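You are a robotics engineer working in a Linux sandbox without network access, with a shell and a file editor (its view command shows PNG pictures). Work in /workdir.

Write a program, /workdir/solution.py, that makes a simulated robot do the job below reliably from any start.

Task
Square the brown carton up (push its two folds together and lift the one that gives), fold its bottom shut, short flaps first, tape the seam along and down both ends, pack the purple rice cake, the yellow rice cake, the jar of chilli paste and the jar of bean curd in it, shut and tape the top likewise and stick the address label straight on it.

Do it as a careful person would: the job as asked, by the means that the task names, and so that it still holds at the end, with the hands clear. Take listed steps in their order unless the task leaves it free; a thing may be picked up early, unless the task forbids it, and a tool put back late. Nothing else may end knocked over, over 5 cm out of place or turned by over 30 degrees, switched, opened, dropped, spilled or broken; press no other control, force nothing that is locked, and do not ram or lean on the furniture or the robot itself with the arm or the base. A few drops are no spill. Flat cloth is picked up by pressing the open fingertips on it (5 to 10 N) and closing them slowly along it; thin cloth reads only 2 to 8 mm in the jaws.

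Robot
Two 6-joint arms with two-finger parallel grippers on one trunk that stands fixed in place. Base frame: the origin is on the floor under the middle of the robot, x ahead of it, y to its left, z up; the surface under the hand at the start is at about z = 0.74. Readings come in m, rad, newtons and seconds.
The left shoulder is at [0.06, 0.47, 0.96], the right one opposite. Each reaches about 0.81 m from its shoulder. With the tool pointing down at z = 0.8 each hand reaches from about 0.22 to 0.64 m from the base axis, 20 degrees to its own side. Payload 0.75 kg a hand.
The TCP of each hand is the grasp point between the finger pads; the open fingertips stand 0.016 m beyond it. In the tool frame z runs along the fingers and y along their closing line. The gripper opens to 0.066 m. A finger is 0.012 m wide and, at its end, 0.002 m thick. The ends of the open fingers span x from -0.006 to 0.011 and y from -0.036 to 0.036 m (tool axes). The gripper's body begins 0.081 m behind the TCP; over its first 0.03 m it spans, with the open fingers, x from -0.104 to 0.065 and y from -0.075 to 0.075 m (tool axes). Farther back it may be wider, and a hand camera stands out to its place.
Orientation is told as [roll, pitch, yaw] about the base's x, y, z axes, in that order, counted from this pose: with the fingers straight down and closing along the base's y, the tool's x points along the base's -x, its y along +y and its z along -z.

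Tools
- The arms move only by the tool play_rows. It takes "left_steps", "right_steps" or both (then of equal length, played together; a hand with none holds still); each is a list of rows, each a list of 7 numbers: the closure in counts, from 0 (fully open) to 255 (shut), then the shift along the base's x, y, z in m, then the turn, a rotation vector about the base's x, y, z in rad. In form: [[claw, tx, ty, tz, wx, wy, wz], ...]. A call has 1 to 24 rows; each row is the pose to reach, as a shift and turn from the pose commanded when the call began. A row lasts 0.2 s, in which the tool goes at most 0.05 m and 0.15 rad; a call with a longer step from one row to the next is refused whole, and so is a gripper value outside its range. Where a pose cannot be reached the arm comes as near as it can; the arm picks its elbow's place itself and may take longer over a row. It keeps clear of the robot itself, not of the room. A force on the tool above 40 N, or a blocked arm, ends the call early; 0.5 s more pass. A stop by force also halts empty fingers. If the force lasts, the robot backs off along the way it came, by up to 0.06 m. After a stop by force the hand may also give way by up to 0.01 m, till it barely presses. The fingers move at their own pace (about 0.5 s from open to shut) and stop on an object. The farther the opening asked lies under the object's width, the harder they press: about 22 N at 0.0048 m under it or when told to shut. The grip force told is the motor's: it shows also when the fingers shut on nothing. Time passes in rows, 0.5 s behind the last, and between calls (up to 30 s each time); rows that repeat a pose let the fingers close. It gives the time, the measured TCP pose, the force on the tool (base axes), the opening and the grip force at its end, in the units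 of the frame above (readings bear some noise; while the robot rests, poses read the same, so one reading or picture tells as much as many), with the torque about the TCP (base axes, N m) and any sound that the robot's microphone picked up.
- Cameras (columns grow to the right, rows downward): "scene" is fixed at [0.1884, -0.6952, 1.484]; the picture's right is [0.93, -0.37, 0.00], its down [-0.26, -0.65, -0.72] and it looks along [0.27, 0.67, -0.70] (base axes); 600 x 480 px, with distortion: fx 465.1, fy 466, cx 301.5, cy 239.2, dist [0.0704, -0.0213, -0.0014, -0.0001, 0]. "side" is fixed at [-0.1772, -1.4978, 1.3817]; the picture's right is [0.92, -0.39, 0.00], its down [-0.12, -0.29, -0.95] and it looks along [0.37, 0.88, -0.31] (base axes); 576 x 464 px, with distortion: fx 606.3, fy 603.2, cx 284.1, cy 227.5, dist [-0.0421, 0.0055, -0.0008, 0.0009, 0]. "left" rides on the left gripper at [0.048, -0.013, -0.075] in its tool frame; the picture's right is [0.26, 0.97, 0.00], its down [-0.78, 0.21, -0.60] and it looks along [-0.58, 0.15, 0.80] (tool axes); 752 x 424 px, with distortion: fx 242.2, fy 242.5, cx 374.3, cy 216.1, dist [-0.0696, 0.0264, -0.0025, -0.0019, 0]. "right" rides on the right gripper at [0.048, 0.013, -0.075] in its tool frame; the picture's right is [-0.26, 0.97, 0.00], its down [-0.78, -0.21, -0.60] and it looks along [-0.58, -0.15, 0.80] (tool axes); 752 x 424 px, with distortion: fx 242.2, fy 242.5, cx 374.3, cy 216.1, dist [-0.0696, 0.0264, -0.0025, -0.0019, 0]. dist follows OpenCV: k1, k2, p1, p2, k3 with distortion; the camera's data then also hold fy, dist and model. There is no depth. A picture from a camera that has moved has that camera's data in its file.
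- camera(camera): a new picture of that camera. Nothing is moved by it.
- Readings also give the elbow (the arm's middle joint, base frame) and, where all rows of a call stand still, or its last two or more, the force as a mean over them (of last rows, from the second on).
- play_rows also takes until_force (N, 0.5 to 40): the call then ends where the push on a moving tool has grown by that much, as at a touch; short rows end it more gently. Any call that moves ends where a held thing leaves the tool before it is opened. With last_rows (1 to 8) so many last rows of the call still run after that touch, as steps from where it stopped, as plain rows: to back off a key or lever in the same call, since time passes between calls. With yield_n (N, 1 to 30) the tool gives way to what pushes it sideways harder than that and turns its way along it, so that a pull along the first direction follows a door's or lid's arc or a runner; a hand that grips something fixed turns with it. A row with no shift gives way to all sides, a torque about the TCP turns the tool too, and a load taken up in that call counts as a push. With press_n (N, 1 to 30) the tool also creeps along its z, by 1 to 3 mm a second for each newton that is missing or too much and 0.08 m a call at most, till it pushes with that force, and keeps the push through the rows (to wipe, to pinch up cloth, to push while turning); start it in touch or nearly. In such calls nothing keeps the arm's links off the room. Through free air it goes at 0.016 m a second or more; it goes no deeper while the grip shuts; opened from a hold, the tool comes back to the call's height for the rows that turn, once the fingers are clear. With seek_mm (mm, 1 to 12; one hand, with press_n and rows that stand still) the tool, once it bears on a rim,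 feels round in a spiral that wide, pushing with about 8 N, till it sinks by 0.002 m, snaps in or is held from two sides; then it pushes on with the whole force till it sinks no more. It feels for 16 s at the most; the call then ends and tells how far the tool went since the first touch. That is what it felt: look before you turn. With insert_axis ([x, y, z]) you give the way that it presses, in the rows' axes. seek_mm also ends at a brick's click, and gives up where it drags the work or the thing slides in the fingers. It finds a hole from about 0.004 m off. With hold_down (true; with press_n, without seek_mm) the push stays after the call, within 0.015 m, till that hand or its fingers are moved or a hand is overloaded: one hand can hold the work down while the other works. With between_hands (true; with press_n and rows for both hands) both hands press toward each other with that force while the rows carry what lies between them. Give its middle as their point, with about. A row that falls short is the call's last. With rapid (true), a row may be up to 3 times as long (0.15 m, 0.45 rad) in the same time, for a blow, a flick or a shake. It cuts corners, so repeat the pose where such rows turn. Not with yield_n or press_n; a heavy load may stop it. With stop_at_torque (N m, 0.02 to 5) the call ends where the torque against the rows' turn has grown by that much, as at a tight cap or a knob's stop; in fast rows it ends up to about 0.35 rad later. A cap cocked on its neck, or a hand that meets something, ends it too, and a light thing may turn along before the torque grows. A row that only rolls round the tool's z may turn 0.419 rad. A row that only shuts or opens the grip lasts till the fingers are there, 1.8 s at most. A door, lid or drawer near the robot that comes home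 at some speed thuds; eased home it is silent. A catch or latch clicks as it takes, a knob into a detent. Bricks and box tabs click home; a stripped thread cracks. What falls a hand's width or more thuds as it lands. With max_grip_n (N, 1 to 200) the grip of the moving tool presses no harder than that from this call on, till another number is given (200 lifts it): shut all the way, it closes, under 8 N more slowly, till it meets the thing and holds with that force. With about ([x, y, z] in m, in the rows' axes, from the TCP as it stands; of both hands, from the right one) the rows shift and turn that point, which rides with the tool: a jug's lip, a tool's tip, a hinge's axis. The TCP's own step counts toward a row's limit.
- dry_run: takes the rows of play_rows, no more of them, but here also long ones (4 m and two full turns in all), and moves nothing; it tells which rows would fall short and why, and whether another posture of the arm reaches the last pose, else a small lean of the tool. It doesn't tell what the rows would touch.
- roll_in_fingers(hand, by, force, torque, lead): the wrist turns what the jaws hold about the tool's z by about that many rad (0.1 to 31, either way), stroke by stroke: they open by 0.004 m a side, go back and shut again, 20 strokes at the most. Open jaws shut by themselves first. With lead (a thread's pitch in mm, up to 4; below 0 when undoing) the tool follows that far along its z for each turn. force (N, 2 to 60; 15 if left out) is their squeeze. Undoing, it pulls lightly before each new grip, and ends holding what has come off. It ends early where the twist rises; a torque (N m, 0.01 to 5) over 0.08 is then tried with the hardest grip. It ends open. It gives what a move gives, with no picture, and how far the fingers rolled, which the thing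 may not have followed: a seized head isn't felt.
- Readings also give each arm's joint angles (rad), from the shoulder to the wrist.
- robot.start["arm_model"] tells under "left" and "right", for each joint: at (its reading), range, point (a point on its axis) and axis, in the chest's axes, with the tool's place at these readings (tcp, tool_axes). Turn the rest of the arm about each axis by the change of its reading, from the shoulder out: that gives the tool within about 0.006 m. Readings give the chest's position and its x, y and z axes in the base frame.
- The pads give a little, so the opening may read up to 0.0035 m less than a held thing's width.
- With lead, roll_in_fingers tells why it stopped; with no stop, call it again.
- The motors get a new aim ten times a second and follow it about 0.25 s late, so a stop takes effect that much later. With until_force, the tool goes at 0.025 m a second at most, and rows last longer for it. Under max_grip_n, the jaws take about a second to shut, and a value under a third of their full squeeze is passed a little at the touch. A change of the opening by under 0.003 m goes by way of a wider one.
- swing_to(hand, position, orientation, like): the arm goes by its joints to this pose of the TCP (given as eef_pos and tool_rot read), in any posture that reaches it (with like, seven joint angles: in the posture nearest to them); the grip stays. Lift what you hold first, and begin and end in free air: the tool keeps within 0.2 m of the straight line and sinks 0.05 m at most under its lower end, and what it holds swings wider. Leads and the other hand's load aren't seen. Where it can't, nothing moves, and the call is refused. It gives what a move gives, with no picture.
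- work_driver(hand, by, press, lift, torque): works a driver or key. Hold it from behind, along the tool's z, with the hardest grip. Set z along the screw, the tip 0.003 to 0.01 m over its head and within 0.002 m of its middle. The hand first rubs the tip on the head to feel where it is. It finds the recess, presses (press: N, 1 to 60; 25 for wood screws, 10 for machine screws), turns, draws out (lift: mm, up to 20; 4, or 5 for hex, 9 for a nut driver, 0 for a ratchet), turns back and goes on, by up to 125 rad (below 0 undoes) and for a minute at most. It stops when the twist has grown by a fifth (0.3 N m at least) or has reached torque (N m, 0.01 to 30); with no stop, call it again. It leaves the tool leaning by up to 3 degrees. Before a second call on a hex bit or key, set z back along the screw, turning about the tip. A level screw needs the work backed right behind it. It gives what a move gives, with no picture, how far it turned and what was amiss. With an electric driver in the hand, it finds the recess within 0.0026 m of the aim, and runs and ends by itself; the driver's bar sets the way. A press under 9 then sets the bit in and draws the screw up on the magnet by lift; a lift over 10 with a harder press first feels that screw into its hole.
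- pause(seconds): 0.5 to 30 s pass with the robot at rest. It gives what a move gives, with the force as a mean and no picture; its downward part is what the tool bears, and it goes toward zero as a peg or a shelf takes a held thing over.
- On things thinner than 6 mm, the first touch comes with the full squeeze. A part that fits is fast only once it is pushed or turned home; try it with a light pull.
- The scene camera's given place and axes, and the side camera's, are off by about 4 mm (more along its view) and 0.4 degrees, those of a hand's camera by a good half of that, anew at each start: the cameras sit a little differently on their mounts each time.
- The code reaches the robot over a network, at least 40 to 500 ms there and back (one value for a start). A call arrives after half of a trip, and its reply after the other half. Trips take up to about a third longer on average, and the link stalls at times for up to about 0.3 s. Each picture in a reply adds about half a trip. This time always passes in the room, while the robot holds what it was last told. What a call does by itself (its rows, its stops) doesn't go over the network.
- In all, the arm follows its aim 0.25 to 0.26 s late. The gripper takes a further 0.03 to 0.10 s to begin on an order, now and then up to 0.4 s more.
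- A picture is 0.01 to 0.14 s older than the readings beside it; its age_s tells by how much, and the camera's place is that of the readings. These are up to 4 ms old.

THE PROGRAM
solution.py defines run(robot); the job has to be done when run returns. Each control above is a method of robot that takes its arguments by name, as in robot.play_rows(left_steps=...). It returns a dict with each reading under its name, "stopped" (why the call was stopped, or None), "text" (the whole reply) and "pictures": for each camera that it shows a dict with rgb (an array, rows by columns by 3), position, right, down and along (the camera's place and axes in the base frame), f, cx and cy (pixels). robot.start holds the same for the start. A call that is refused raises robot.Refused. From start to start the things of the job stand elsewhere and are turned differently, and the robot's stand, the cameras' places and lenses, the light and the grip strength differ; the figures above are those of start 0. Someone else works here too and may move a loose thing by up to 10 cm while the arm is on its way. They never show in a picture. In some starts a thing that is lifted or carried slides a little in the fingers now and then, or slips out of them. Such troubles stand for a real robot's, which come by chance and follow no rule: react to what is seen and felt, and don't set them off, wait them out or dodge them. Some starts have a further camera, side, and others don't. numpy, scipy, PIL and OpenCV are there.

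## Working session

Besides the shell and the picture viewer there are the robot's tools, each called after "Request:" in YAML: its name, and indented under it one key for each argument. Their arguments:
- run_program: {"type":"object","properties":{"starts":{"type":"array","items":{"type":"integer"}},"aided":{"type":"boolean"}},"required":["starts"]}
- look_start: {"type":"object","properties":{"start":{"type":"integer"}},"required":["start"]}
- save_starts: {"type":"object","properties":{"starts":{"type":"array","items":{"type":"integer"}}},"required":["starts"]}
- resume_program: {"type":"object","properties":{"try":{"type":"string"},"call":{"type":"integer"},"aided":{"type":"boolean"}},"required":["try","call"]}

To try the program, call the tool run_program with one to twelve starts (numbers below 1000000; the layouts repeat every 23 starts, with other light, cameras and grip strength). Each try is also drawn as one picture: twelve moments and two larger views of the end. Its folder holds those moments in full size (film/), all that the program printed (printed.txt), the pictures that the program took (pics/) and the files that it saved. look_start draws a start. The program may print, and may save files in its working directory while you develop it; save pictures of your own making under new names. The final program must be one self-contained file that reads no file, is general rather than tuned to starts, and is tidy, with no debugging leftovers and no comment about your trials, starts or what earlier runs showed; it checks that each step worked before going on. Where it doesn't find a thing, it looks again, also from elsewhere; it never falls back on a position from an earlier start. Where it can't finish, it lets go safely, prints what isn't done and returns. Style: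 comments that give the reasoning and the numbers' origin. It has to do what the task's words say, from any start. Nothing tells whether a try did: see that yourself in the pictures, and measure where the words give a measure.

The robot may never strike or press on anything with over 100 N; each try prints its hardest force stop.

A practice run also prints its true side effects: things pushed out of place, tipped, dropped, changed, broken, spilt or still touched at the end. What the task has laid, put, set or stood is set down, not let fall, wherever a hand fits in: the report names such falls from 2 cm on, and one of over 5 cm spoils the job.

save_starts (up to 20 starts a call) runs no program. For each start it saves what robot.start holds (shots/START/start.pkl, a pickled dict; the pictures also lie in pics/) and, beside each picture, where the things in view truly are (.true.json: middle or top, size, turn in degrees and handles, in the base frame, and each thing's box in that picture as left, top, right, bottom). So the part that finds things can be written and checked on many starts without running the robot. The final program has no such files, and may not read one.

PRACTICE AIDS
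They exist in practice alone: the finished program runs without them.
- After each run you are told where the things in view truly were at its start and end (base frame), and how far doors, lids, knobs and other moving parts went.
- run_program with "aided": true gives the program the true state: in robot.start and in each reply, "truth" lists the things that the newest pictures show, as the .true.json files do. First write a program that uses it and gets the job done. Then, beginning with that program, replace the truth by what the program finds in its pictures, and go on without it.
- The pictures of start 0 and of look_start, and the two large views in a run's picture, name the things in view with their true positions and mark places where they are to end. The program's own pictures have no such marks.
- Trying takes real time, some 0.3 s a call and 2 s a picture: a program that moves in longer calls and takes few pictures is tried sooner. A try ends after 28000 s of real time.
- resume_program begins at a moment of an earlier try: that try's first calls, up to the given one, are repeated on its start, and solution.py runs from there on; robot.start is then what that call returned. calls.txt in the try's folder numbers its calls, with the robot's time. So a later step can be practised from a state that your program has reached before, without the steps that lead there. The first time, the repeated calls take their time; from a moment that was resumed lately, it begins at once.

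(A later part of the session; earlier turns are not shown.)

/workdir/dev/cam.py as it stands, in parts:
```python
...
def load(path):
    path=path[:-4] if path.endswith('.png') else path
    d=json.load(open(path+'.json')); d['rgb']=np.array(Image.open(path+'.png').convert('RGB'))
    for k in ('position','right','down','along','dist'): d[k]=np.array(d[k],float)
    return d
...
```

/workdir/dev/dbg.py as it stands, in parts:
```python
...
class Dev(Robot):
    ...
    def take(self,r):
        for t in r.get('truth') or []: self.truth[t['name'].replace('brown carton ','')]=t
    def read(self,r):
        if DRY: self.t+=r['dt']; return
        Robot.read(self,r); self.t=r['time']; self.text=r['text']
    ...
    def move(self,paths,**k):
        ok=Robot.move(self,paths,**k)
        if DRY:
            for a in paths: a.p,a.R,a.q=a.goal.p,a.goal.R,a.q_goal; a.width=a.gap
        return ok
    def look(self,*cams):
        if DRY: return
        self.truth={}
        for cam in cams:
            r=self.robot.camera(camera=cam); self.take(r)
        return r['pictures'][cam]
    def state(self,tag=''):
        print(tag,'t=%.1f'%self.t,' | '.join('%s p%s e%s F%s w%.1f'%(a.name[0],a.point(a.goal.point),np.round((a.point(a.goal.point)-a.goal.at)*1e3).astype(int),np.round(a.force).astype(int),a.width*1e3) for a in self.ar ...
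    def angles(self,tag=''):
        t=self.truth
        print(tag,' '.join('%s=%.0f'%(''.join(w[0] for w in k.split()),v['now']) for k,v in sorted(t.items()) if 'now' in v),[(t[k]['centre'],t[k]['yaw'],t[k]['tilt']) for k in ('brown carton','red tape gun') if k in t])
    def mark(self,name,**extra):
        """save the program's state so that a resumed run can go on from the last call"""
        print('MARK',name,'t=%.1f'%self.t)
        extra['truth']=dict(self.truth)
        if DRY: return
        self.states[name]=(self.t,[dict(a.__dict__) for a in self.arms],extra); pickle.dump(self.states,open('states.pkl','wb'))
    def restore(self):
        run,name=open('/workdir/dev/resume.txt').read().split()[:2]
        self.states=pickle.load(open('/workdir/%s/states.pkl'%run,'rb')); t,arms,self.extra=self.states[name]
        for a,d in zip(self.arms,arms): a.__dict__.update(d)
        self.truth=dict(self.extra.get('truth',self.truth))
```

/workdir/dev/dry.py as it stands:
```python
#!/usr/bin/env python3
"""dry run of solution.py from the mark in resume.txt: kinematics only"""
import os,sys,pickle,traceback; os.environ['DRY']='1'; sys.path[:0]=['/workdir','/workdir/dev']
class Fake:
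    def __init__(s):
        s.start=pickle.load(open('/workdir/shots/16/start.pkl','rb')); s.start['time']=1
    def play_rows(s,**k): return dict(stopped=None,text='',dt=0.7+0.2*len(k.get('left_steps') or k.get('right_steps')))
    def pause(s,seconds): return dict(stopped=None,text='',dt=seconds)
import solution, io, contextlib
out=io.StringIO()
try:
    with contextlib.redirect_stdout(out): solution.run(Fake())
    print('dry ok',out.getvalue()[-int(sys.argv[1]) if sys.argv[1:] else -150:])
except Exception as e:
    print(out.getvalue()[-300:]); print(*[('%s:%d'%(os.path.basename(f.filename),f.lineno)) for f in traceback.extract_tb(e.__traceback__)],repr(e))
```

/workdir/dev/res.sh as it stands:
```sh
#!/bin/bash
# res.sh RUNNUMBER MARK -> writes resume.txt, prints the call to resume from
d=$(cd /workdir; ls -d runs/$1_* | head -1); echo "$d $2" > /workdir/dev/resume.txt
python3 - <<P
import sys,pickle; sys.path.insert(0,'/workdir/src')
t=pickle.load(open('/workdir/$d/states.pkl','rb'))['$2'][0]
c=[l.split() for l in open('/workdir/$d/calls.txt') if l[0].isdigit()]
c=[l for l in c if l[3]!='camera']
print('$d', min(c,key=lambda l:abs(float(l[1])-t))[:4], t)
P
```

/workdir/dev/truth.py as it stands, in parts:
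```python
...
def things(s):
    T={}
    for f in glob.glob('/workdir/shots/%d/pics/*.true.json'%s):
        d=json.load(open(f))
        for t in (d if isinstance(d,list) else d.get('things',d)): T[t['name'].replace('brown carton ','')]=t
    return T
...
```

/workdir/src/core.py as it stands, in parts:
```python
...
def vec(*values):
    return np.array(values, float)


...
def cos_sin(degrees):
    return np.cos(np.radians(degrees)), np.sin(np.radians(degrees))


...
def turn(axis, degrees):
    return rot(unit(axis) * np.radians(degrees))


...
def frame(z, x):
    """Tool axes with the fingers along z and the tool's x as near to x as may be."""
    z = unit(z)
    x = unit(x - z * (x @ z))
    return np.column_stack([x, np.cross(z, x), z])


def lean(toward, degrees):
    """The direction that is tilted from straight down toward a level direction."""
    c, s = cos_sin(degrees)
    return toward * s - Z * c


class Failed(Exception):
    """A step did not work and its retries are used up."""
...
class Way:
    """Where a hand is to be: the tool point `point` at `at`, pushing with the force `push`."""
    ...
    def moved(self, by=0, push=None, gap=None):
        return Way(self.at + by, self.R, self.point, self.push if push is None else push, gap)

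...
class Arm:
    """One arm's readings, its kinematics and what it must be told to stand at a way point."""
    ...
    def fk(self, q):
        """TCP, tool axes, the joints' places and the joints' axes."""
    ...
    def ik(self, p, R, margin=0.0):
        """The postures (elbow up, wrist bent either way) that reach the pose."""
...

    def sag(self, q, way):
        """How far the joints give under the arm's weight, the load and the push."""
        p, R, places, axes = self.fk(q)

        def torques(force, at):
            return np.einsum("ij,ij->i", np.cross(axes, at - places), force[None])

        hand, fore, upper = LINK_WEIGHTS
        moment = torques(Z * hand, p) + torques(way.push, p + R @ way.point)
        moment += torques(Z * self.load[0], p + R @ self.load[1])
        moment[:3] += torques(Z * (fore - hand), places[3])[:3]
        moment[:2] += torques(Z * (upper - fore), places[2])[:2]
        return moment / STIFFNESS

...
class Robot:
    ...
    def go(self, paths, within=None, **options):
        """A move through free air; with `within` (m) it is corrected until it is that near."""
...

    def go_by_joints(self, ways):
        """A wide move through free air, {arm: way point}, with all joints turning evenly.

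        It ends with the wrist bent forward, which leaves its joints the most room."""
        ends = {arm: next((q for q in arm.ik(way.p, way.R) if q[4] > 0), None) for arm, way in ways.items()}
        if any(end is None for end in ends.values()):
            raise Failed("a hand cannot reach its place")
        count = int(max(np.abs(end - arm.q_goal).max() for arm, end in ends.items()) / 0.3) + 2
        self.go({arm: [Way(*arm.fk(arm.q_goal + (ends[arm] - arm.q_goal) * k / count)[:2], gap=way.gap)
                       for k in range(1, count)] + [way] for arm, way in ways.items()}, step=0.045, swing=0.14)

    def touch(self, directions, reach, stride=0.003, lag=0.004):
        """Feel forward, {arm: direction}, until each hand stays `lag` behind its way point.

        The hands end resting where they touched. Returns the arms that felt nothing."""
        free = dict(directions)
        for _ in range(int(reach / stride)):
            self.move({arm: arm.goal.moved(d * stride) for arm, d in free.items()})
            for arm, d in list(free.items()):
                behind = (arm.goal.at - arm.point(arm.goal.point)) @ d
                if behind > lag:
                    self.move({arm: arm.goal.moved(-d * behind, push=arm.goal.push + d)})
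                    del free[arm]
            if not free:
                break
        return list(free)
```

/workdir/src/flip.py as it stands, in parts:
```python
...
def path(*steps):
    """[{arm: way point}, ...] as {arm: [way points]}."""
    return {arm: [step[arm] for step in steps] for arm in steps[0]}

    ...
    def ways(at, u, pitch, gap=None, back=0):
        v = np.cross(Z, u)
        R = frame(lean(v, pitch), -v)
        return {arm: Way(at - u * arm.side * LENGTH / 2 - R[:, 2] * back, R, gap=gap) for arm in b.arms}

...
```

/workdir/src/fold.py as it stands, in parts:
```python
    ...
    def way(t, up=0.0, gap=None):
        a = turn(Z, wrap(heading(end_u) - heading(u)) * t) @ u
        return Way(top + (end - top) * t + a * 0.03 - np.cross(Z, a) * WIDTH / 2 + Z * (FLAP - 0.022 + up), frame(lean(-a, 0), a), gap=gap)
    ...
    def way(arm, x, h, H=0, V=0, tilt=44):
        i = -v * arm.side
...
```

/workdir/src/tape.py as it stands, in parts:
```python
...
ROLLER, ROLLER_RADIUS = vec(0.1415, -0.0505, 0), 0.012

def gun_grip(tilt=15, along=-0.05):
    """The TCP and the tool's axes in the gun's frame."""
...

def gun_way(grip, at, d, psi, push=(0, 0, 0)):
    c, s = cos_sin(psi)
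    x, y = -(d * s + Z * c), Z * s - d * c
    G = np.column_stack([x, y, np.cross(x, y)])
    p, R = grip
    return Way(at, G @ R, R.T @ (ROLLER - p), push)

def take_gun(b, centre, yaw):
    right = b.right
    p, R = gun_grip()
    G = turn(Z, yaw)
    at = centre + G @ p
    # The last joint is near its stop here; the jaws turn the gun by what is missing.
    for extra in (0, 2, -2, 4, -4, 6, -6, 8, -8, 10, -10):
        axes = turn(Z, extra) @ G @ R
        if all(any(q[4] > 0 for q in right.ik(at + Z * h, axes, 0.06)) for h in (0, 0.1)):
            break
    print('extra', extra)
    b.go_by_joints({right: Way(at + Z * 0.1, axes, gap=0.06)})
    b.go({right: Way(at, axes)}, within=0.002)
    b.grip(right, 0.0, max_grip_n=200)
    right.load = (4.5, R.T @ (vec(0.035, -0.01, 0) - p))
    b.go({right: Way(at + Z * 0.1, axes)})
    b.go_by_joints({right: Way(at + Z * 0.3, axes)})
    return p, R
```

View /workdir/pics/t.png

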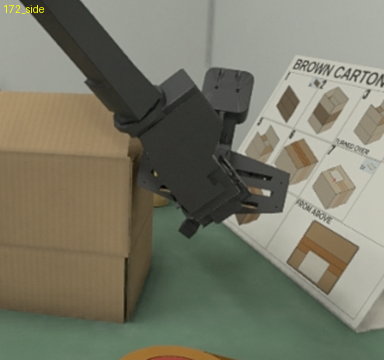

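```bash
cd /workdir; diff <(tail -32 runs/042_start16/calls.txt) <(tail -32 runs/043_start16/calls.txt) | cut -c1-150 | head -20; tail -8 runs/043_start16/calls.txt; ls runs/043_start16 runs/043_start16/film; python3 -c "
from PIL import Image
im=Image.open('runs/043_start16/film.png'); print(im.size); im.resize((1300,int(im.height*1300/im.width))).save('pics/t.png')"
```

```text
0a1
> 108 167.5 s camera
16,32c17,32
< 124 186.3 s play_rows
< 125 186.3 s camera
< 126 190.4 s play_rows
< 127 194.4 s play_rows
< 128 194.4 s camera
< 129 199.8 s play_rows
< 130 204.8 s play_rows
< 131 205.8 s play_rows
< 132 208.0 s play_rows
< 133 208.0 s camera
< 134 209.7 s play_rows
< 135 210.4 s play_rows
< 136 211.2 s play_rows
< 137 212.0 s play_rows
< 138 212.1 s camera
< 139 212.2 s camera
< 140 212.4 s camera
132 206.8 s play_rows
133 206.9 s camera
134 208.5 s play_rows
135 209.4 s play_rows
136 210.2 s play_rows
137 211.0 s play_rows
138 211.0 s camera
139 212.9 s play_rows
runs/043_start16:
calls.txt
film
film.png
pics
printed.txt
solution.py

runs/043_start16/film:
00_169s.png
01_169s.png
02_178s.png
03_178s.png
04_178s.png
05_189s.png
06_189s.png
07_204s.png
08_204s.png
09_204s.png
10_213s.png
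11_213s.png
(1280, 1000)
```

View /workdir/pics/t.png

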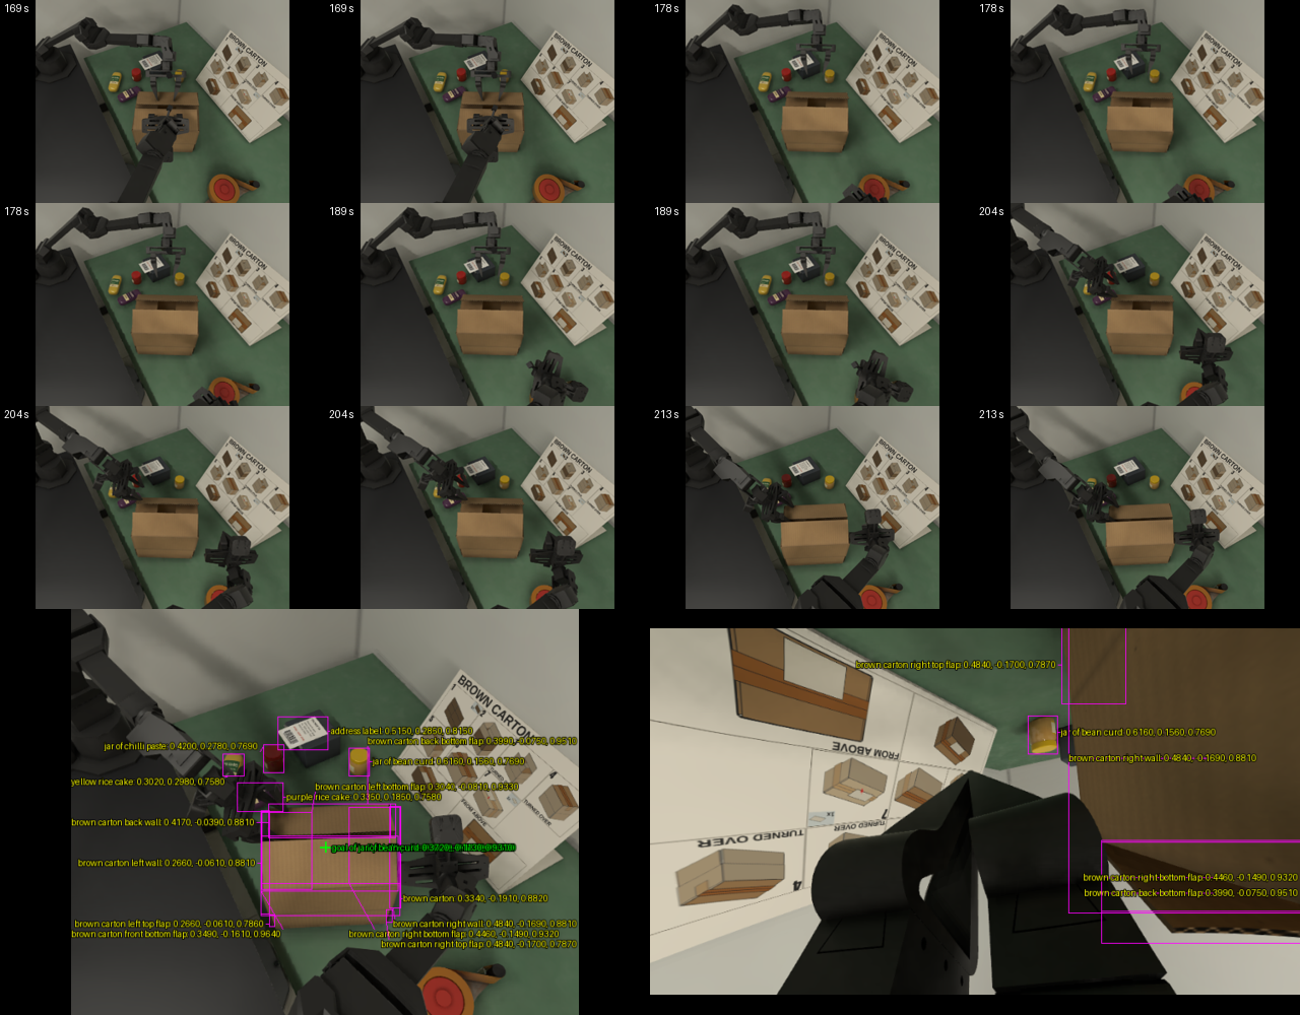

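```bash
cd /workdir
python3 - <<'E'
s=open('src/core.py').read()
a=s.index('    def go_by_joints'); e=s.index('    def touch')
s=s[:a]+'''    def go_by_joints(self, ways):
        """A wide move through free air, {arm: way point}, with all joints turning evenly."""
        ends = {arm: arm.posture(way) for arm, way in ways.items()}
        count = int(max(np.abs(end - arm.q_goal).max() for arm, end in ends.items()) / 0.3) + 2
        self.go({arm: [Way(*arm.fk(arm.q_goal + (ends[arm] - arm.q_goal) * k / count)[:2], gap=way.gap)
                       for k in range(1, count)] + [way] for arm, way in ways.items()}, step=0.045, swing=0.14)

'''+s[e:]
s=s.replace('''    def sag(self, q, way):''','''    def posture(self, way, margin=0.0):
        """The posture with the wrist bent forward, which leaves its joints the most room."""
        for q in self.ik(way.p, way.R, margin):
            if q[4] > 0:
                return q
        raise Failed("the %s hand cannot reach %s" % (self.name, np.round(way.p, 3)))

    def sag(self, q, way):''')
open('src/core.py','w').write(s)
s=open('src/tape.py').read()
s=s.replace('tilt=15, along=-0.05','tilt=34, along=-0.047').replace("    b.go_by_joints({right: Way(at + Z * 0.3, axes)})\n","    b.go_by_joints({right: Way(at + Z * 0.3 - Y * 0.03, axes)})\n    b.look('side'); b.angles('lifted'); b.state(); print(np.degrees(right.q).round())\n    b.go_by_joints({right: Way(*right.fk(np.append(right.q_goal[:5], -1.5))[:2])})\n")
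s=s.replace("    print('extra', extra)\n","    print('extra', extra, np.degrees(right.posture(Way(at,axes))).round())\n")
open('src/tape.py','w').write(s)
E
cat > solution.py <<'E'
import sys; sys.path.insert(0,'/workdir/dev')
from dbg import *
from tape import *
def run(robot):
    b=Dev(robot); L,Rr=b.arms
    def where():
        b.look('side'); c=b.truth['brown carton']; u=turn(Z,c['yaw'])@X
        return vec(*c['centre'])+np.cross(Z,u)*WIDTH/2+Z*0.0555,u
    def rep(tag):
        b.look('scene','side'); t=b.truth; print(tag,'t%.0f'%b.t,[t[k].get('now') for k in ('front bottom flap','back bottom flap') if k in t],[(t[k]['centre'],t[k]['yaw'],t[k]['tilt']) for k in ('brown carton','red tape gun') if k in t],[(k,v) for k,v in t.items() if 'tape' in k and 'gun' not in k]); b.state('   ')
    top,u=where(); v=np.cross(Z,u); robot.pause(seconds=3)
    b.go({a:[a.goal.moved(Z*0.02,push=Z*0), a.goal.moved(Z*0.06+v*a.side*0.03,push=Z*0), a.goal.moved(Z*0.07+v*a.side*0.1,push=Z*0)] for a in b.arms})
    grip=take_gun(b,vec(0.424,-0.427,0.769),10); grip=gun_grip(36)
    top,u=where(); v=np.cross(Z,u); d=-u
    def W(x,z,psi,Fd=0,Fz=0): return gun_way(grip,top+d*x+Z*z,d,psi,d*Fd-Z*Fz)
    def hold(h,F): return Way(top+d*0.08+Z*(h+0.002),frame(lean(-d,36),Z),vec(0.008,0,0.016),-Z*F,gap=0.066)
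    b.go_by_joints({L:hold(0.08,0).moved(v*0.05),Rr:W(-0.18,-0.03,5).moved(-v*0.12)}); b.go({L:hold(0.06,0)},within=0.002)
    b.move({L:[hold(0.03,5),hold(0.003,10)]},step=0.01)
    b.go({Rr:[W(-0.18,-0.04,5),W(-0.165,-0.05,5)]},within=0.002); rep('near')
    p,R=grip; print('expect',Rr.p-Rr.R@R.T@p)
    b.mark('ready',top=top,u=u)
    b.move({Rr:[W(-0.14,-0.05,5),W(-0.136,-0.05,5,5)]},step=0.005); rep('touch')
    b.move({Rr:W(-0.136,-0.005,5,5)},step=0.01); rep('up')
    b.move({Rr:[W(-0.124-0.012*cos_sin(a)[0],0.001+0.012*cos_sin(a)[1],5,5*cos_sin(a)[0],8*cos_sin(a)[1]) for a in (0,30,60,90)]},step=0.01); rep('corner')
    b.move({Rr:W(-0.03,0.013,10,2,8)},step=0.012); rep('half')
    b.mark('half',top=top,u=u)
E
dev/res.sh 041 longs; dev/dry.py 1700 | grep -v 't='
```

```text
runs/041_start16 ['111', '169.8', 's', 'play_rows'] 169.8
dry ok extra 0 [ -0.  18. 150. 164.  22.   6.]
lifted bbf=90 btf=4 bw=92 fbf=90 ftf=-3 lbf=90 lw=88 rbf=92 rw=88 [([0.353, -0.159, 0.881], -30.0, 90)]
[ -9. -28. 121.  13.  54. 157.]
near t35 [90.3, 90.3] [([0.353, -0.159, 0.881], -30.0, 90)] []
expect [ 0.571 -0.187  1.032]
touch t37 [90.3, 90.3] [([0.353, -0.159, 0.881], -30.0, 90)] []
up t39 [90.3, 90.3] [([0.353, -0.159, 0.881], -30.0, 90)] []
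corner t41 [90.3, 90.3] [([0.353, -0.159, 0.881], -30.0, 90)] []
half t43 [90.3, 90.3] [([0.353, -0.159, 0.881], -30.0, 90)] []
```

```bash
cd /workdir; cat dev/truth.py; python3 - <<'E'
import sys,pickle; sys.path.insert(0,'/workdir/dev')
from dbg import *
from tape import *
import truth
s=pickle.load(open('/workdir/shots/16/start.pkl','rb')); a=Arm('right',s)
p,R=gun_grip()
for k in range(23):
    T=truth.things(k); g=T.get('red tape gun')
    if not g: print(k,'no gun'); continue
    G=turn(Z,g['yaw']); at=vec(*g['centre'])+G@p
    print(k,g['centre'][:2],g['yaw'],[[np.degrees(q).round().astype(int).tolist() for q in a.ik(at+Z*h,G@R,-1) if q[4]>0][0][2:] for h in (0,0.05)])
E
```

```text
import json,glob,numpy as np
def things(s):
    T={}
    for f in glob.glob('/workdir/shots/%d/pics/*.true.json'%s):
        d=json.load(open(f))
        for t in (d if isinstance(d,list) else d.get('things',d)): T[t['name'].replace('brown carton ','')]=t
    return T
def flat(T):
    """left fold (xy) and u of the flat carton"""
    for k,off in (('brown carton',0.12),('back wall',0.29),('left wall',0.085),('right wall',0.325)):
        if k in T:
            t=T[k]
            if 'yaw' in t: a=np.radians(t['yaw']); u=np.array([np.cos(a),np.sin(a)])
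            else: u=np.array([-t['axis'][1],t['axis'][0]]); u=u/np.linalg.norm(u)
            return np.array(t['centre'][:2])-u*off,u
0 no gun
1 no gun
2 [0.474, -0.486] -4.0 [[141, 178, 16, 1], [141, 173, 5, 6]]
3 no gun
4 no gun
5 no gun
6 no gun
7 no gun
8 no gun
9 no gun
10 no gun
11 no gun
12 no gun
13 no gun
14 no gun
15 no gun
16 no gun
17 no gun
18 no gun
19 no gun
20 no gun
21 no gun
22 no gun
```

```bash
cd /workdir; python3 - <<'E'
s=open('src/tape.py').read()
a=s.index('def take_gun')
s=s[:a]+'''def take_gun(b, centre, yaw):
    right = b.right
    p, R = gun_grip()
    G = turn(Z, yaw)
    at = centre + G @ p
    for extra in (0, 2, -2, 4, -4, 6, -6, 8, -8, 10, -10):
        axes = turn(Z, extra) @ G @ R
        if all(any(q[4] > 0 for q in right.ik(at + Z * h, axes, 0.06)) for h in (0, 0.045)):
            break
    above = Way(at + Z * 0.045, axes, gap=0.06)
    q = right.posture(above)
    high = q + np.radians([0, -25, -20, 0, 15, 0])
    b.go_by_joints({right: Way(*right.fk(high)[:2], gap=0.06)})
    b.go_by_joints({right: above})
    b.go({right: Way(at, axes)}, within=0.002)
    b.grip(right, 0.0, max_grip_n=200)
    right.load = (4.5, R.T @ (vec(0.035, -0.01, 0) - p))
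    b.go({right: Way(at + Z * 0.045, axes)}, step=0.015)
    b.look('side'); b.angles('lifted'); b.state(); print(np.degrees(right.q).round())
    for q in (high, np.radians([-5, -12, 115, 80, 50, -70])):
        b.go_by_joints({right: Way(*right.fk(q)[:2])})
    return p, R
'''
open('src/tape.py','w').write(s)
import sys,pickle; sys.path.insert(0,'/workdir/dev')
from dbg import *
from tape import *
s=pickle.load(open('/workdir/shots/16/start.pkl','rb')); a=Arm('right',s)
g=gun_grip(); p,R=g; G=turn(Z,10); at=vec(0.424,-0.427,0.769)+G@p
q0=a.posture(Way(at+Z*0.045,G@R)); q1=q0+np.radians([0,-25,-20,0,15,0]); q2=np.radians([-5, -12, 115, 80, 50, -70])
u=turn(Z,-30)@X; v=np.cross(Z,u); top=vec(0.396,-0.085,0.937); d=-u
q3=a.posture(gun_way(g,top-d*0.18-v*0.12-Z*0.03,d,5)); Q=[q0,q1,q2,q3]; print(np.degrees(Q).round())
for A,B in zip(Q,Q[1:]):
  for t in (0.25,0.5,0.75,1):
    P,Rr=a.fk(A+(B-A)*t)[:2]; print(P,P+Rr@R.T@(ROLLER-p),P+Rr@R.T@(vec(-0.1535,-0.0175,0)-p))
E
dev/dry.py
```

```text
[[ -0.   5. 150. 148.  11.  23.]
 [ -0. -20. 130. 148.  26.  23.]
 [ -5. -12. 115.  80.  50. -70.]
 [  7.   0.  99.  54.  51. -80.]]
[ 0.437 -0.446  0.884] [ 0.622 -0.443  0.932] [ 0.335 -0.466  0.858]
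[ 0.475 -0.44   0.969] [ 0.643 -0.434  1.061] [ 0.385 -0.461  0.917]
[ 0.494 -0.433  1.063] [ 0.633 -0.426  1.194] [ 0.42  -0.456  0.99 ]
[ 0.49  -0.427  1.162] [ 0.592 -0.418  1.324] [ 0.437 -0.45   1.073]
[ 0.494 -0.402  1.178] [ 0.551 -0.282  1.316] [ 0.466 -0.482  1.114]
[ 0.493 -0.378  1.18 ] [ 0.502 -0.193  1.228] [ 0.488 -0.484  1.171]
[ 0.487 -0.361  1.167] [ 0.466 -0.182  1.103] [ 0.494 -0.454  1.219]
[ 0.479 -0.355  1.144] [ 0.456 -0.244  0.99 ] [ 0.481 -0.405  1.238]
[ 0.486 -0.337  1.133] [ 0.46  -0.25   0.965] [ 0.488 -0.374  1.233]
[ 0.493 -0.32   1.121] [ 0.467 -0.258  0.942] [ 0.494 -0.342  1.225]
[ 0.499 -0.303  1.11 ] [ 0.477 -0.269  0.923] [ 0.497 -0.312  1.216]
[ 0.506 -0.287  1.098] [ 0.492 -0.279  0.907] [ 0.498 -0.283  1.204]
dry ok -30.0, 90)] []
    t=44.1 l p[ 0.326 -0.045  0.942] e[0 0 0] F[ 3 -3  7] w66.0 | r p[ 0.421 -0.1    0.95 ] e[0 0 0] F[-1 -3 17] w0.0
MARK half t=44.1
```

```bash
cd /workdir && ls && cat resume.txt && cat solution.py && cat src/core.py
```

```text
dev
pics
runs
shots
solution.py
src
start0
summ.pycat: resume.txt: No such file or directory
```

```bash
cd /workdir && cat src/tape.py src/fold.py src/flip.py src/square.py dev/dbg.py dev/dry.py dev/res.sh dev/last.sh dev/pr.sh dev/m.py
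```

```text
from fold import *

# The gun's frame: x from the handle to the roller, y toward the blade, z up as it lies; origin in the middle of its outline.
ROLLER, ROLLER_RADIUS = vec(0.1415, -0.0505, 0), 0.012

def gun_grip(tilt=34, along=-0.047):
    """The TCP and the tool's axes in the gun's frame."""
    return vec(along, -0.0175, 0), frame(lean(X, tilt), X)

def gun_way(grip, at, d, psi, push=(0, 0, 0)):
    c, s = cos_sin(psi)
    x, y = -(d * s + Z * c), Z * s - d * c
    G = np.column_stack([x, y, np.cross(x, y)])
    p, R = grip
    return Way(at, G @ R, R.T @ (ROLLER - p), push)

def take_gun(b, centre, yaw):
    right = b.right
    p, R = gun_grip()
    G = turn(Z, yaw)
    at = centre + G @ p
    for extra in (0, 2, -2, 4, -4, 6, -6, 8, -8, 10, -10):
        axes = turn(Z, extra) @ G @ R
        if all(any(q[4] > 0 for q in right.ik(at + Z * h, axes, 0.06)) for h in (0, 0.045)):
            break
    above = Way(at + Z * 0.045, axes, gap=0.06)
    q = right.posture(above)
    high = q + np.radians([0, -25, -20, 0, 15, 0])
    b.go_by_joints({right: Way(*right.fk(high)[:2], gap=0.06)})
    b.go_by_joints({right: above})
    b.go({right: Way(at, axes)}, within=0.002)
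    b.grip(right, 0.0, max_grip_n=200)
    right.load = (4.5, R.T @ (vec(0.035, -0.01, 0) - p))
    b.go({right: Way(at + Z * 0.045, axes)}, step=0.015)
    b.look('side'); b.angles('lifted'); b.state(); print(np.degrees(right.q).round())
    for q in (high, np.radians([-5, -12, 115, 80, 50, -70])):
        b.go_by_joints({right: Way(*right.fk(q)[:2])})
    return p, R
from flip import *

def turn_carton(b, top, u, end, end_u):
    right = b.right
    def way(t, up=0.0, gap=None):
        a = turn(Z, wrap(heading(end_u) - heading(u)) * t) @ u
        return Way(top + (end - top) * t + a * 0.03 - np.cross(Z, a) * WIDTH / 2 + Z * (FLAP - 0.022 + up), frame(lean(-a, 0), a), gap=gap)
    b.go_by_joints({right: way(0, 0.06, 0.04)})
    b.go({right: way(0)}, within=0.002)
    b.grip(right, 0.0)
    b.move({right: [way(t) for t in np.linspace(0, 1, 9)]}, step=0.02)
    b.grip(right, 0.04)
    b.go({right: way(1, 0.06)})

def fold_long(b, top, u, rep):
    v = np.cross(Z, u)
    def way(arm, x, h, H=0, V=0, tilt=44):
        i = -v * arm.side
        return Way(top + i * (x - WIDTH / 2 - 0.002) + Z * (h + 0.002), frame(lean(i, tilt), Z), vec(0.008, 0, 0.016), i * H - Z * V, gap=0.06)
    b.go_by_joints({arm: way(arm, -0.025, 0.1, 0, 0, 50) for arm in b.arms})
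    b.go({arm: way(arm, -0.02, 0.065) for arm in b.arms}, within=0.002); rep('ready')
    for step in ((0, 0.065, 1, 0), (0.018, 0.063, 4, 1), (0.033, 0.057, 4, 1.5), (0.047, 0.047, 3, 2.5), (0.058, 0.033, 2, 3.5), (0.064, 0.017, 1, 4), (0.066, 0.0, 0, 6)):
        if not b.move({arm: way(arm, *step) for arm in b.arms}, step=0.01): return
        rep(step); b.state('   ')
        if np.linalg.norm(b.left.force) > 20: return
from square import *

def path(*steps):
    """[{arm: way point}, ...] as {arm: [way points]}."""
    return {arm: [step[arm] for step in steps] for arm in steps[0]}

def stand_up(b, centre, u, end, end_u):
    v = np.cross(Z, u)
    grip = centre * vec(1, 1, 0) + Z * (TABLE + 0.095) - v * 0.122

    def ways(at, u, pitch, gap=None, back=0):
        v = np.cross(Z, u)
        R = frame(lean(v, pitch), -v)
        return {arm: Way(at - u * arm.side * LENGTH / 2 - R[:, 2] * back, R, gap=gap) for arm in b.arms}

    b.go_by_joints(ways(grip + Z * 0.12 - v * 0.02, u, 48, 0.04, 0.04))
    b.go(path(ways(grip, u, 48, 0.04, 0.045), ways(grip, u, 48, 0.04)), within=0.002)
    b.move(ways(grip, u, 48, 0.0), hold=5, max_grip_n=3)
    b.move(path(*[ways((grip + (end - grip) * t) * vec(1, 1, 0) + Z * (TABLE + h), unit(u + (end_u - u) * t), pitch)
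                  for t, h, pitch in ((0.1, 0.15, 48), (0.3, 0.22, 48), (0.7, 0.28, 40), (1, 0.29, 25), (1, 0.285, 11))]), step=0.02)
    b.move(ways(end + Z * 0.264, end_u, 11), step=0.01)
    b.move(ways(end + Z * 0.264, end_u, 11, 0.03), hold=2, max_grip_n=200)
    b.go(ways(end + Z * 0.264, end_u, 20, 0.03, 0.05))
from core import *
TABLE = 0.74
LENGTH, WIDTH, HEIGHT, FLAP, BOARD = 0.24, 0.17, 0.111, 0.086, 0.0035
CORNER = vec(-0.006, 0, 0.016)

def crack(b, L, u, rise=0.0055):
    left, right = b.arms
    Rf = L + u * (LENGTH + WIDTH)
    RL, RR = frame(lean(u, 12), -u), frame(lean(-u, 15), u)
    b.go({left: [Way(L - u * 0.012 + Z * h, RL, CORNER, gap=0.03) for h in (0.1, 0.01)],
          right: [Way(Rf + u * 0.012 + Z * h, RR, CORNER, gap=0.03) for h in (0.1, 0.01)]})
    b.touch({left: -Z, right: -Z}, 0.03); b.state('table')
    z0 = right.point(CORNER)[2]
    b.go({right: Way(right.goal.at * vec(1, 1, 0) + Z * (z0 + rise), RR, CORNER)}, within=0.001); b.state('raised')
    b.move({left: left.goal.moved(push=-Z * 3)})
    for _ in range(15):
        b.move({left: left.goal.moved(u * 0.003), right: right.goal.moved(-u * 0.003)})
        lag = (left.goal.at - left.point(CORNER) + right.point(CORNER) - right.goal.at) @ u
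        if right.force @ u > 4 and lag > 0.01: break
    b.state('closed')
    A, B = left.point(CORNER), right.point(CORNER)
    span = np.linalg.norm(A - B); print('span', span, B[2] - z0)
    for F, h in ((7, 0), (9, 0.02), (14, 0.035), (19, 0.045)):
        b.move({left: Way(A, RL, CORNER, u * F - Z * 4), right: Way(B + Z * h - u * h * h / 0.5, RR, CORNER, -u * F)}, step=0.01)
        b.state(F); print(np.linalg.norm(left.point(CORNER) - right.point(CORNER)) - span)
    return A, B

HEEL = vec(0.006, 0, 0.016)

def raise_up(b, A, B, u):
    left, right = b.arms
    RR = right.goal.R
    heel = left.point(HEEL) + Z * 0.001
    pivot = B - u * WIDTH - Z * 0.006

    def stop(theta, slide):
        tilt = np.interp(theta, [40, 80], [12, 50])
        back = 0.012 * (cos_sin(12)[0] - cos_sin(tilt)[0])
        return Way(heel + u * (slide + back), frame(lean(u, tilt), -u), HEEL, u * 4)

    def fold(theta, slide, hold, drive=1.5):
        c, s = cos_sin(theta); radial, along = u * c + Z * s, Z * c - u * s
        return Way(pivot + u * slide + radial * WIDTH, RR, CORNER, along * drive - radial * hold)

    for theta, slide in ((28, 0), (40, 0.0), (48, 0.04), (56, 0.08), (66, 0.10), (76, 0.10), (88, 0.10)):
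        b.move({left: stop(theta, slide), right: fold(theta, slide, 4)}, step=0.01); b.state(theta)
    b.look('side'); b.angles()
    slide = (left.point(HEEL) - left.goal.at) @ u + 0.10
    b.move({right: fold(92, slide, 7)})
    b.go({left: [left.goal.moved(-u * 0.02 + Z * 0.01, push=Z * 0), left.goal.moved(-u * 0.07 + Z * 0.08, push=Z * 0),
                 Way(left.goal.at - u * 0.19 + Z * 0.17, frame(lean(u, 40), -u), HEEL)]})
    b.move({right: [fold(theta, slide, hold) for theta, hold in ((100, 7), (110, 5), (120, 4), (128, 3), (132, 2.5))]}, step=0.01)
    b.state(132)
    b.touch({right: -Z}, 0.03); b.state('limit')
    b.look('side'); b.angles('over')
    pivot = right.point(CORNER) - u * slide - (u * cos_sin(135)[0] + Z * cos_sin(135)[1]) * WIDTH
    print('pivot', pivot + u * slide)
    b.move({right: [fold(theta, slide, 2, 0.5) for theta in (125, 115, 105, 95, 89)]}, step=0.01); b.state(89)
    b.go({right: right.goal.moved(Z * 0.03 + u * 0.01, push=Z * 0)})
    b.look('side'); b.angles('released')
    return (pivot + u * (slide - LENGTH / 2)) * vec(1, 1, 0) + Z * TABLE
"""development helpers: Robot with truth and printing"""
import sys; sys.path.insert(0,'/workdir/src')
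from core import *
import pickle, os
np.set_printoptions(precision=3, suppress=True, linewidth=200)
DRY=bool(os.environ.get('DRY'))
class Dev(Robot):
    def __init__(self, robot):
        self.truth={}; self.t=0
        resumed='left_eef_pos' not in robot.start or robot.start['time']>0
        if 'left_eef_pos' not in robot.start:
            robot.start=dict(robot.pause(seconds=0.5))
        Robot.__init__(self, robot); self.take(robot.start); self.t=robot.start['time']
        if resumed: self.restore()
        else: self.states={}
    def take(self,r):
        for t in r.get('truth') or []: self.truth[t['name'].replace('brown carton ','')]=t
    def read(self,r):
        if DRY: self.t+=r['dt']; return
        Robot.read(self,r); self.t=r['time']; self.text=r['text']
    def report(self,r): print('   !',r['time'],(r['stopped'] or 'short')[:70])
    def move(self,paths,**k):
        ok=Robot.move(self,paths,**k)
        if DRY:
            for a in paths: a.p,a.R,a.q=a.goal.p,a.goal.R,a.q_goal; a.width=a.gap
        return ok
    def look(self,*cams):
        if DRY: return
        self.truth={}
        for cam in cams:
            r=self.robot.camera(camera=cam); self.take(r)
        return r['pictures'][cam]
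    def state(self,tag=''):
        print(tag,'t=%.1f'%self.t,' | '.join('%s p%s e%s F%s w%.1f'%(a.name[0],a.point(a.goal.point),np.round((a.point(a.goal.point)-a.goal.at)*1e3).astype(int),np.round(a.force).astype(int),a.width*1e3) for a in self.arms))
    def angles(self,tag=''):
        t=self.truth
        print(tag,' '.join('%s=%.0f'%(''.join(w[0] for w in k.split()),v['now']) for k,v in sorted(t.items()) if 'now' in v),[(t[k]['centre'],t[k]['yaw'],t[k]['tilt']) for k in ('brown carton','red tape gun') if k in t])
    def mark(self,name,**extra):
        """save the program's state so that a resumed run can go on from the last call"""
        print('MARK',name,'t=%.1f'%self.t)
        extra['truth']=dict(self.truth)
        if DRY: return
        self.states[name]=(self.t,[dict(a.__dict__) for a in self.arms],extra); pickle.dump(self.states,open('states.pkl','wb'))
    def restore(self):
        run,name=open('/workdir/dev/resume.txt').read().split()[:2]
        self.states=pickle.load(open('/workdir/%s/states.pkl'%run,'rb')); t,arms,self.extra=self.states[name]
        for a,d in zip(self.arms,arms): a.__dict__.update(d)
        self.truth=dict(self.extra.get('truth',self.truth))
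#!/usr/bin/env python3
"""dry run of solution.py from the mark in resume.txt: kinematics only"""
import os,sys,pickle,traceback; os.environ['DRY']='1'; sys.path[:0]=['/workdir','/workdir/dev']
class Fake:
    def __init__(s):
        s.start=pickle.load(open('/workdir/shots/16/start.pkl','rb')); s.start['time']=1
    def play_rows(s,**k): return dict(stopped=None,text='',dt=0.7+0.2*len(k.get('left_steps') or k.get('right_steps')))
    def pause(s,seconds): return dict(stopped=None,text='',dt=seconds)
import solution, io, contextlib
out=io.StringIO()
try:
    with contextlib.redirect_stdout(out): solution.run(Fake())
    print('dry ok',out.getvalue()[-int(sys.argv[1]) if sys.argv[1:] else -150:])
except Exception as e:
    print(out.getvalue()[-300:]); print(*[('%s:%d'%(os.path.basename(f.filename),f.lineno)) for f in traceback.extract_tb(e.__traceback__)],repr(e))
#!/bin/bash
# res.sh RUNNUMBER MARK -> writes resume.txt, prints the call to resume from
d=$(cd /workdir; ls -d runs/$1_* | head -1); echo "$d $2" > /workdir/dev/resume.txt
python3 - <<P
import sys,pickle; sys.path.insert(0,'/workdir/src')
t=pickle.load(open('/workdir/$d/states.pkl','rb'))['$2'][0]
c=[l.split() for l in open('/workdir/$d/calls.txt') if l[0].isdigit()]
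c=[l for l in c if l[3]!='camera']
print('$d', min(c,key=lambda l:abs(float(l[1])-t))[:4], t)
P
#!/bin/bash
# usage: last.sh N [montage args]  -> montage of the last N pictures of the newest run
d=$(ls -d /workdir/runs/* | sort -t/ -k4 -n | tail -1); n=$1; shift
/workdir/dev/m.py -g 0.75 "$@" $(ls $d/pics/*.png | sort -V | grep -v '/000_' | tail -$n)
#!/bin/bash
d=$(ls -d /workdir/runs/* | sort -t/ -k4 -n | tail -1); echo $d; cut -c1-${1:-220} $d/printed.txt
#!/usr/bin/env python3
"""montage: m.py [-c cols] [-s scale] [-r] [-k x0,y0,x1,y1] files... -> pics/t.png"""
import sys, os, argparse
from PIL import Image, ImageDraw
ap=argparse.ArgumentParser(); ap.add_argument('-c',type=int,default=2); ap.add_argument('-s',type=float,default=1); ap.add_argument('-r',action='store_true'); ap.add_argument('-k'); ap.add_argument('-g',type=float,default=1); ap.add_argument('-o',default='/workdir/pics/t.png'); ap.add_argument('f',nargs='+')
a=ap.parse_args()
ims=[]
for f in a.f:
    im=Image.open(f).convert('RGB')
    if a.k: im=im.crop(tuple(int(x) for x in a.k.split(',')))
    if a.r and ('left' in f or 'right' in f): im=im.rotate(180)
    if a.g!=1: im=im.point(lambda v:int(255*(v/255)**a.g))
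    im=im.resize((int(im.width*a.s),int(im.height*a.s)),Image.LANCZOS)
    ImageDraw.Draw(im).text((3,3),os.path.basename(f)[:-4],fill=(255,255,0)); ims.append(im)
w=max(i.width for i in ims); h=max(i.height for i in ims); c=min(a.c,len(ims)); r=-(-len(ims)//c)
W=Image.new('RGB',(w*c,h*r))
for k,im in enumerate(ims): W.paste(im,((k%c)*w,(k//c)*h))
W.save(a.o); print(W.size)
```

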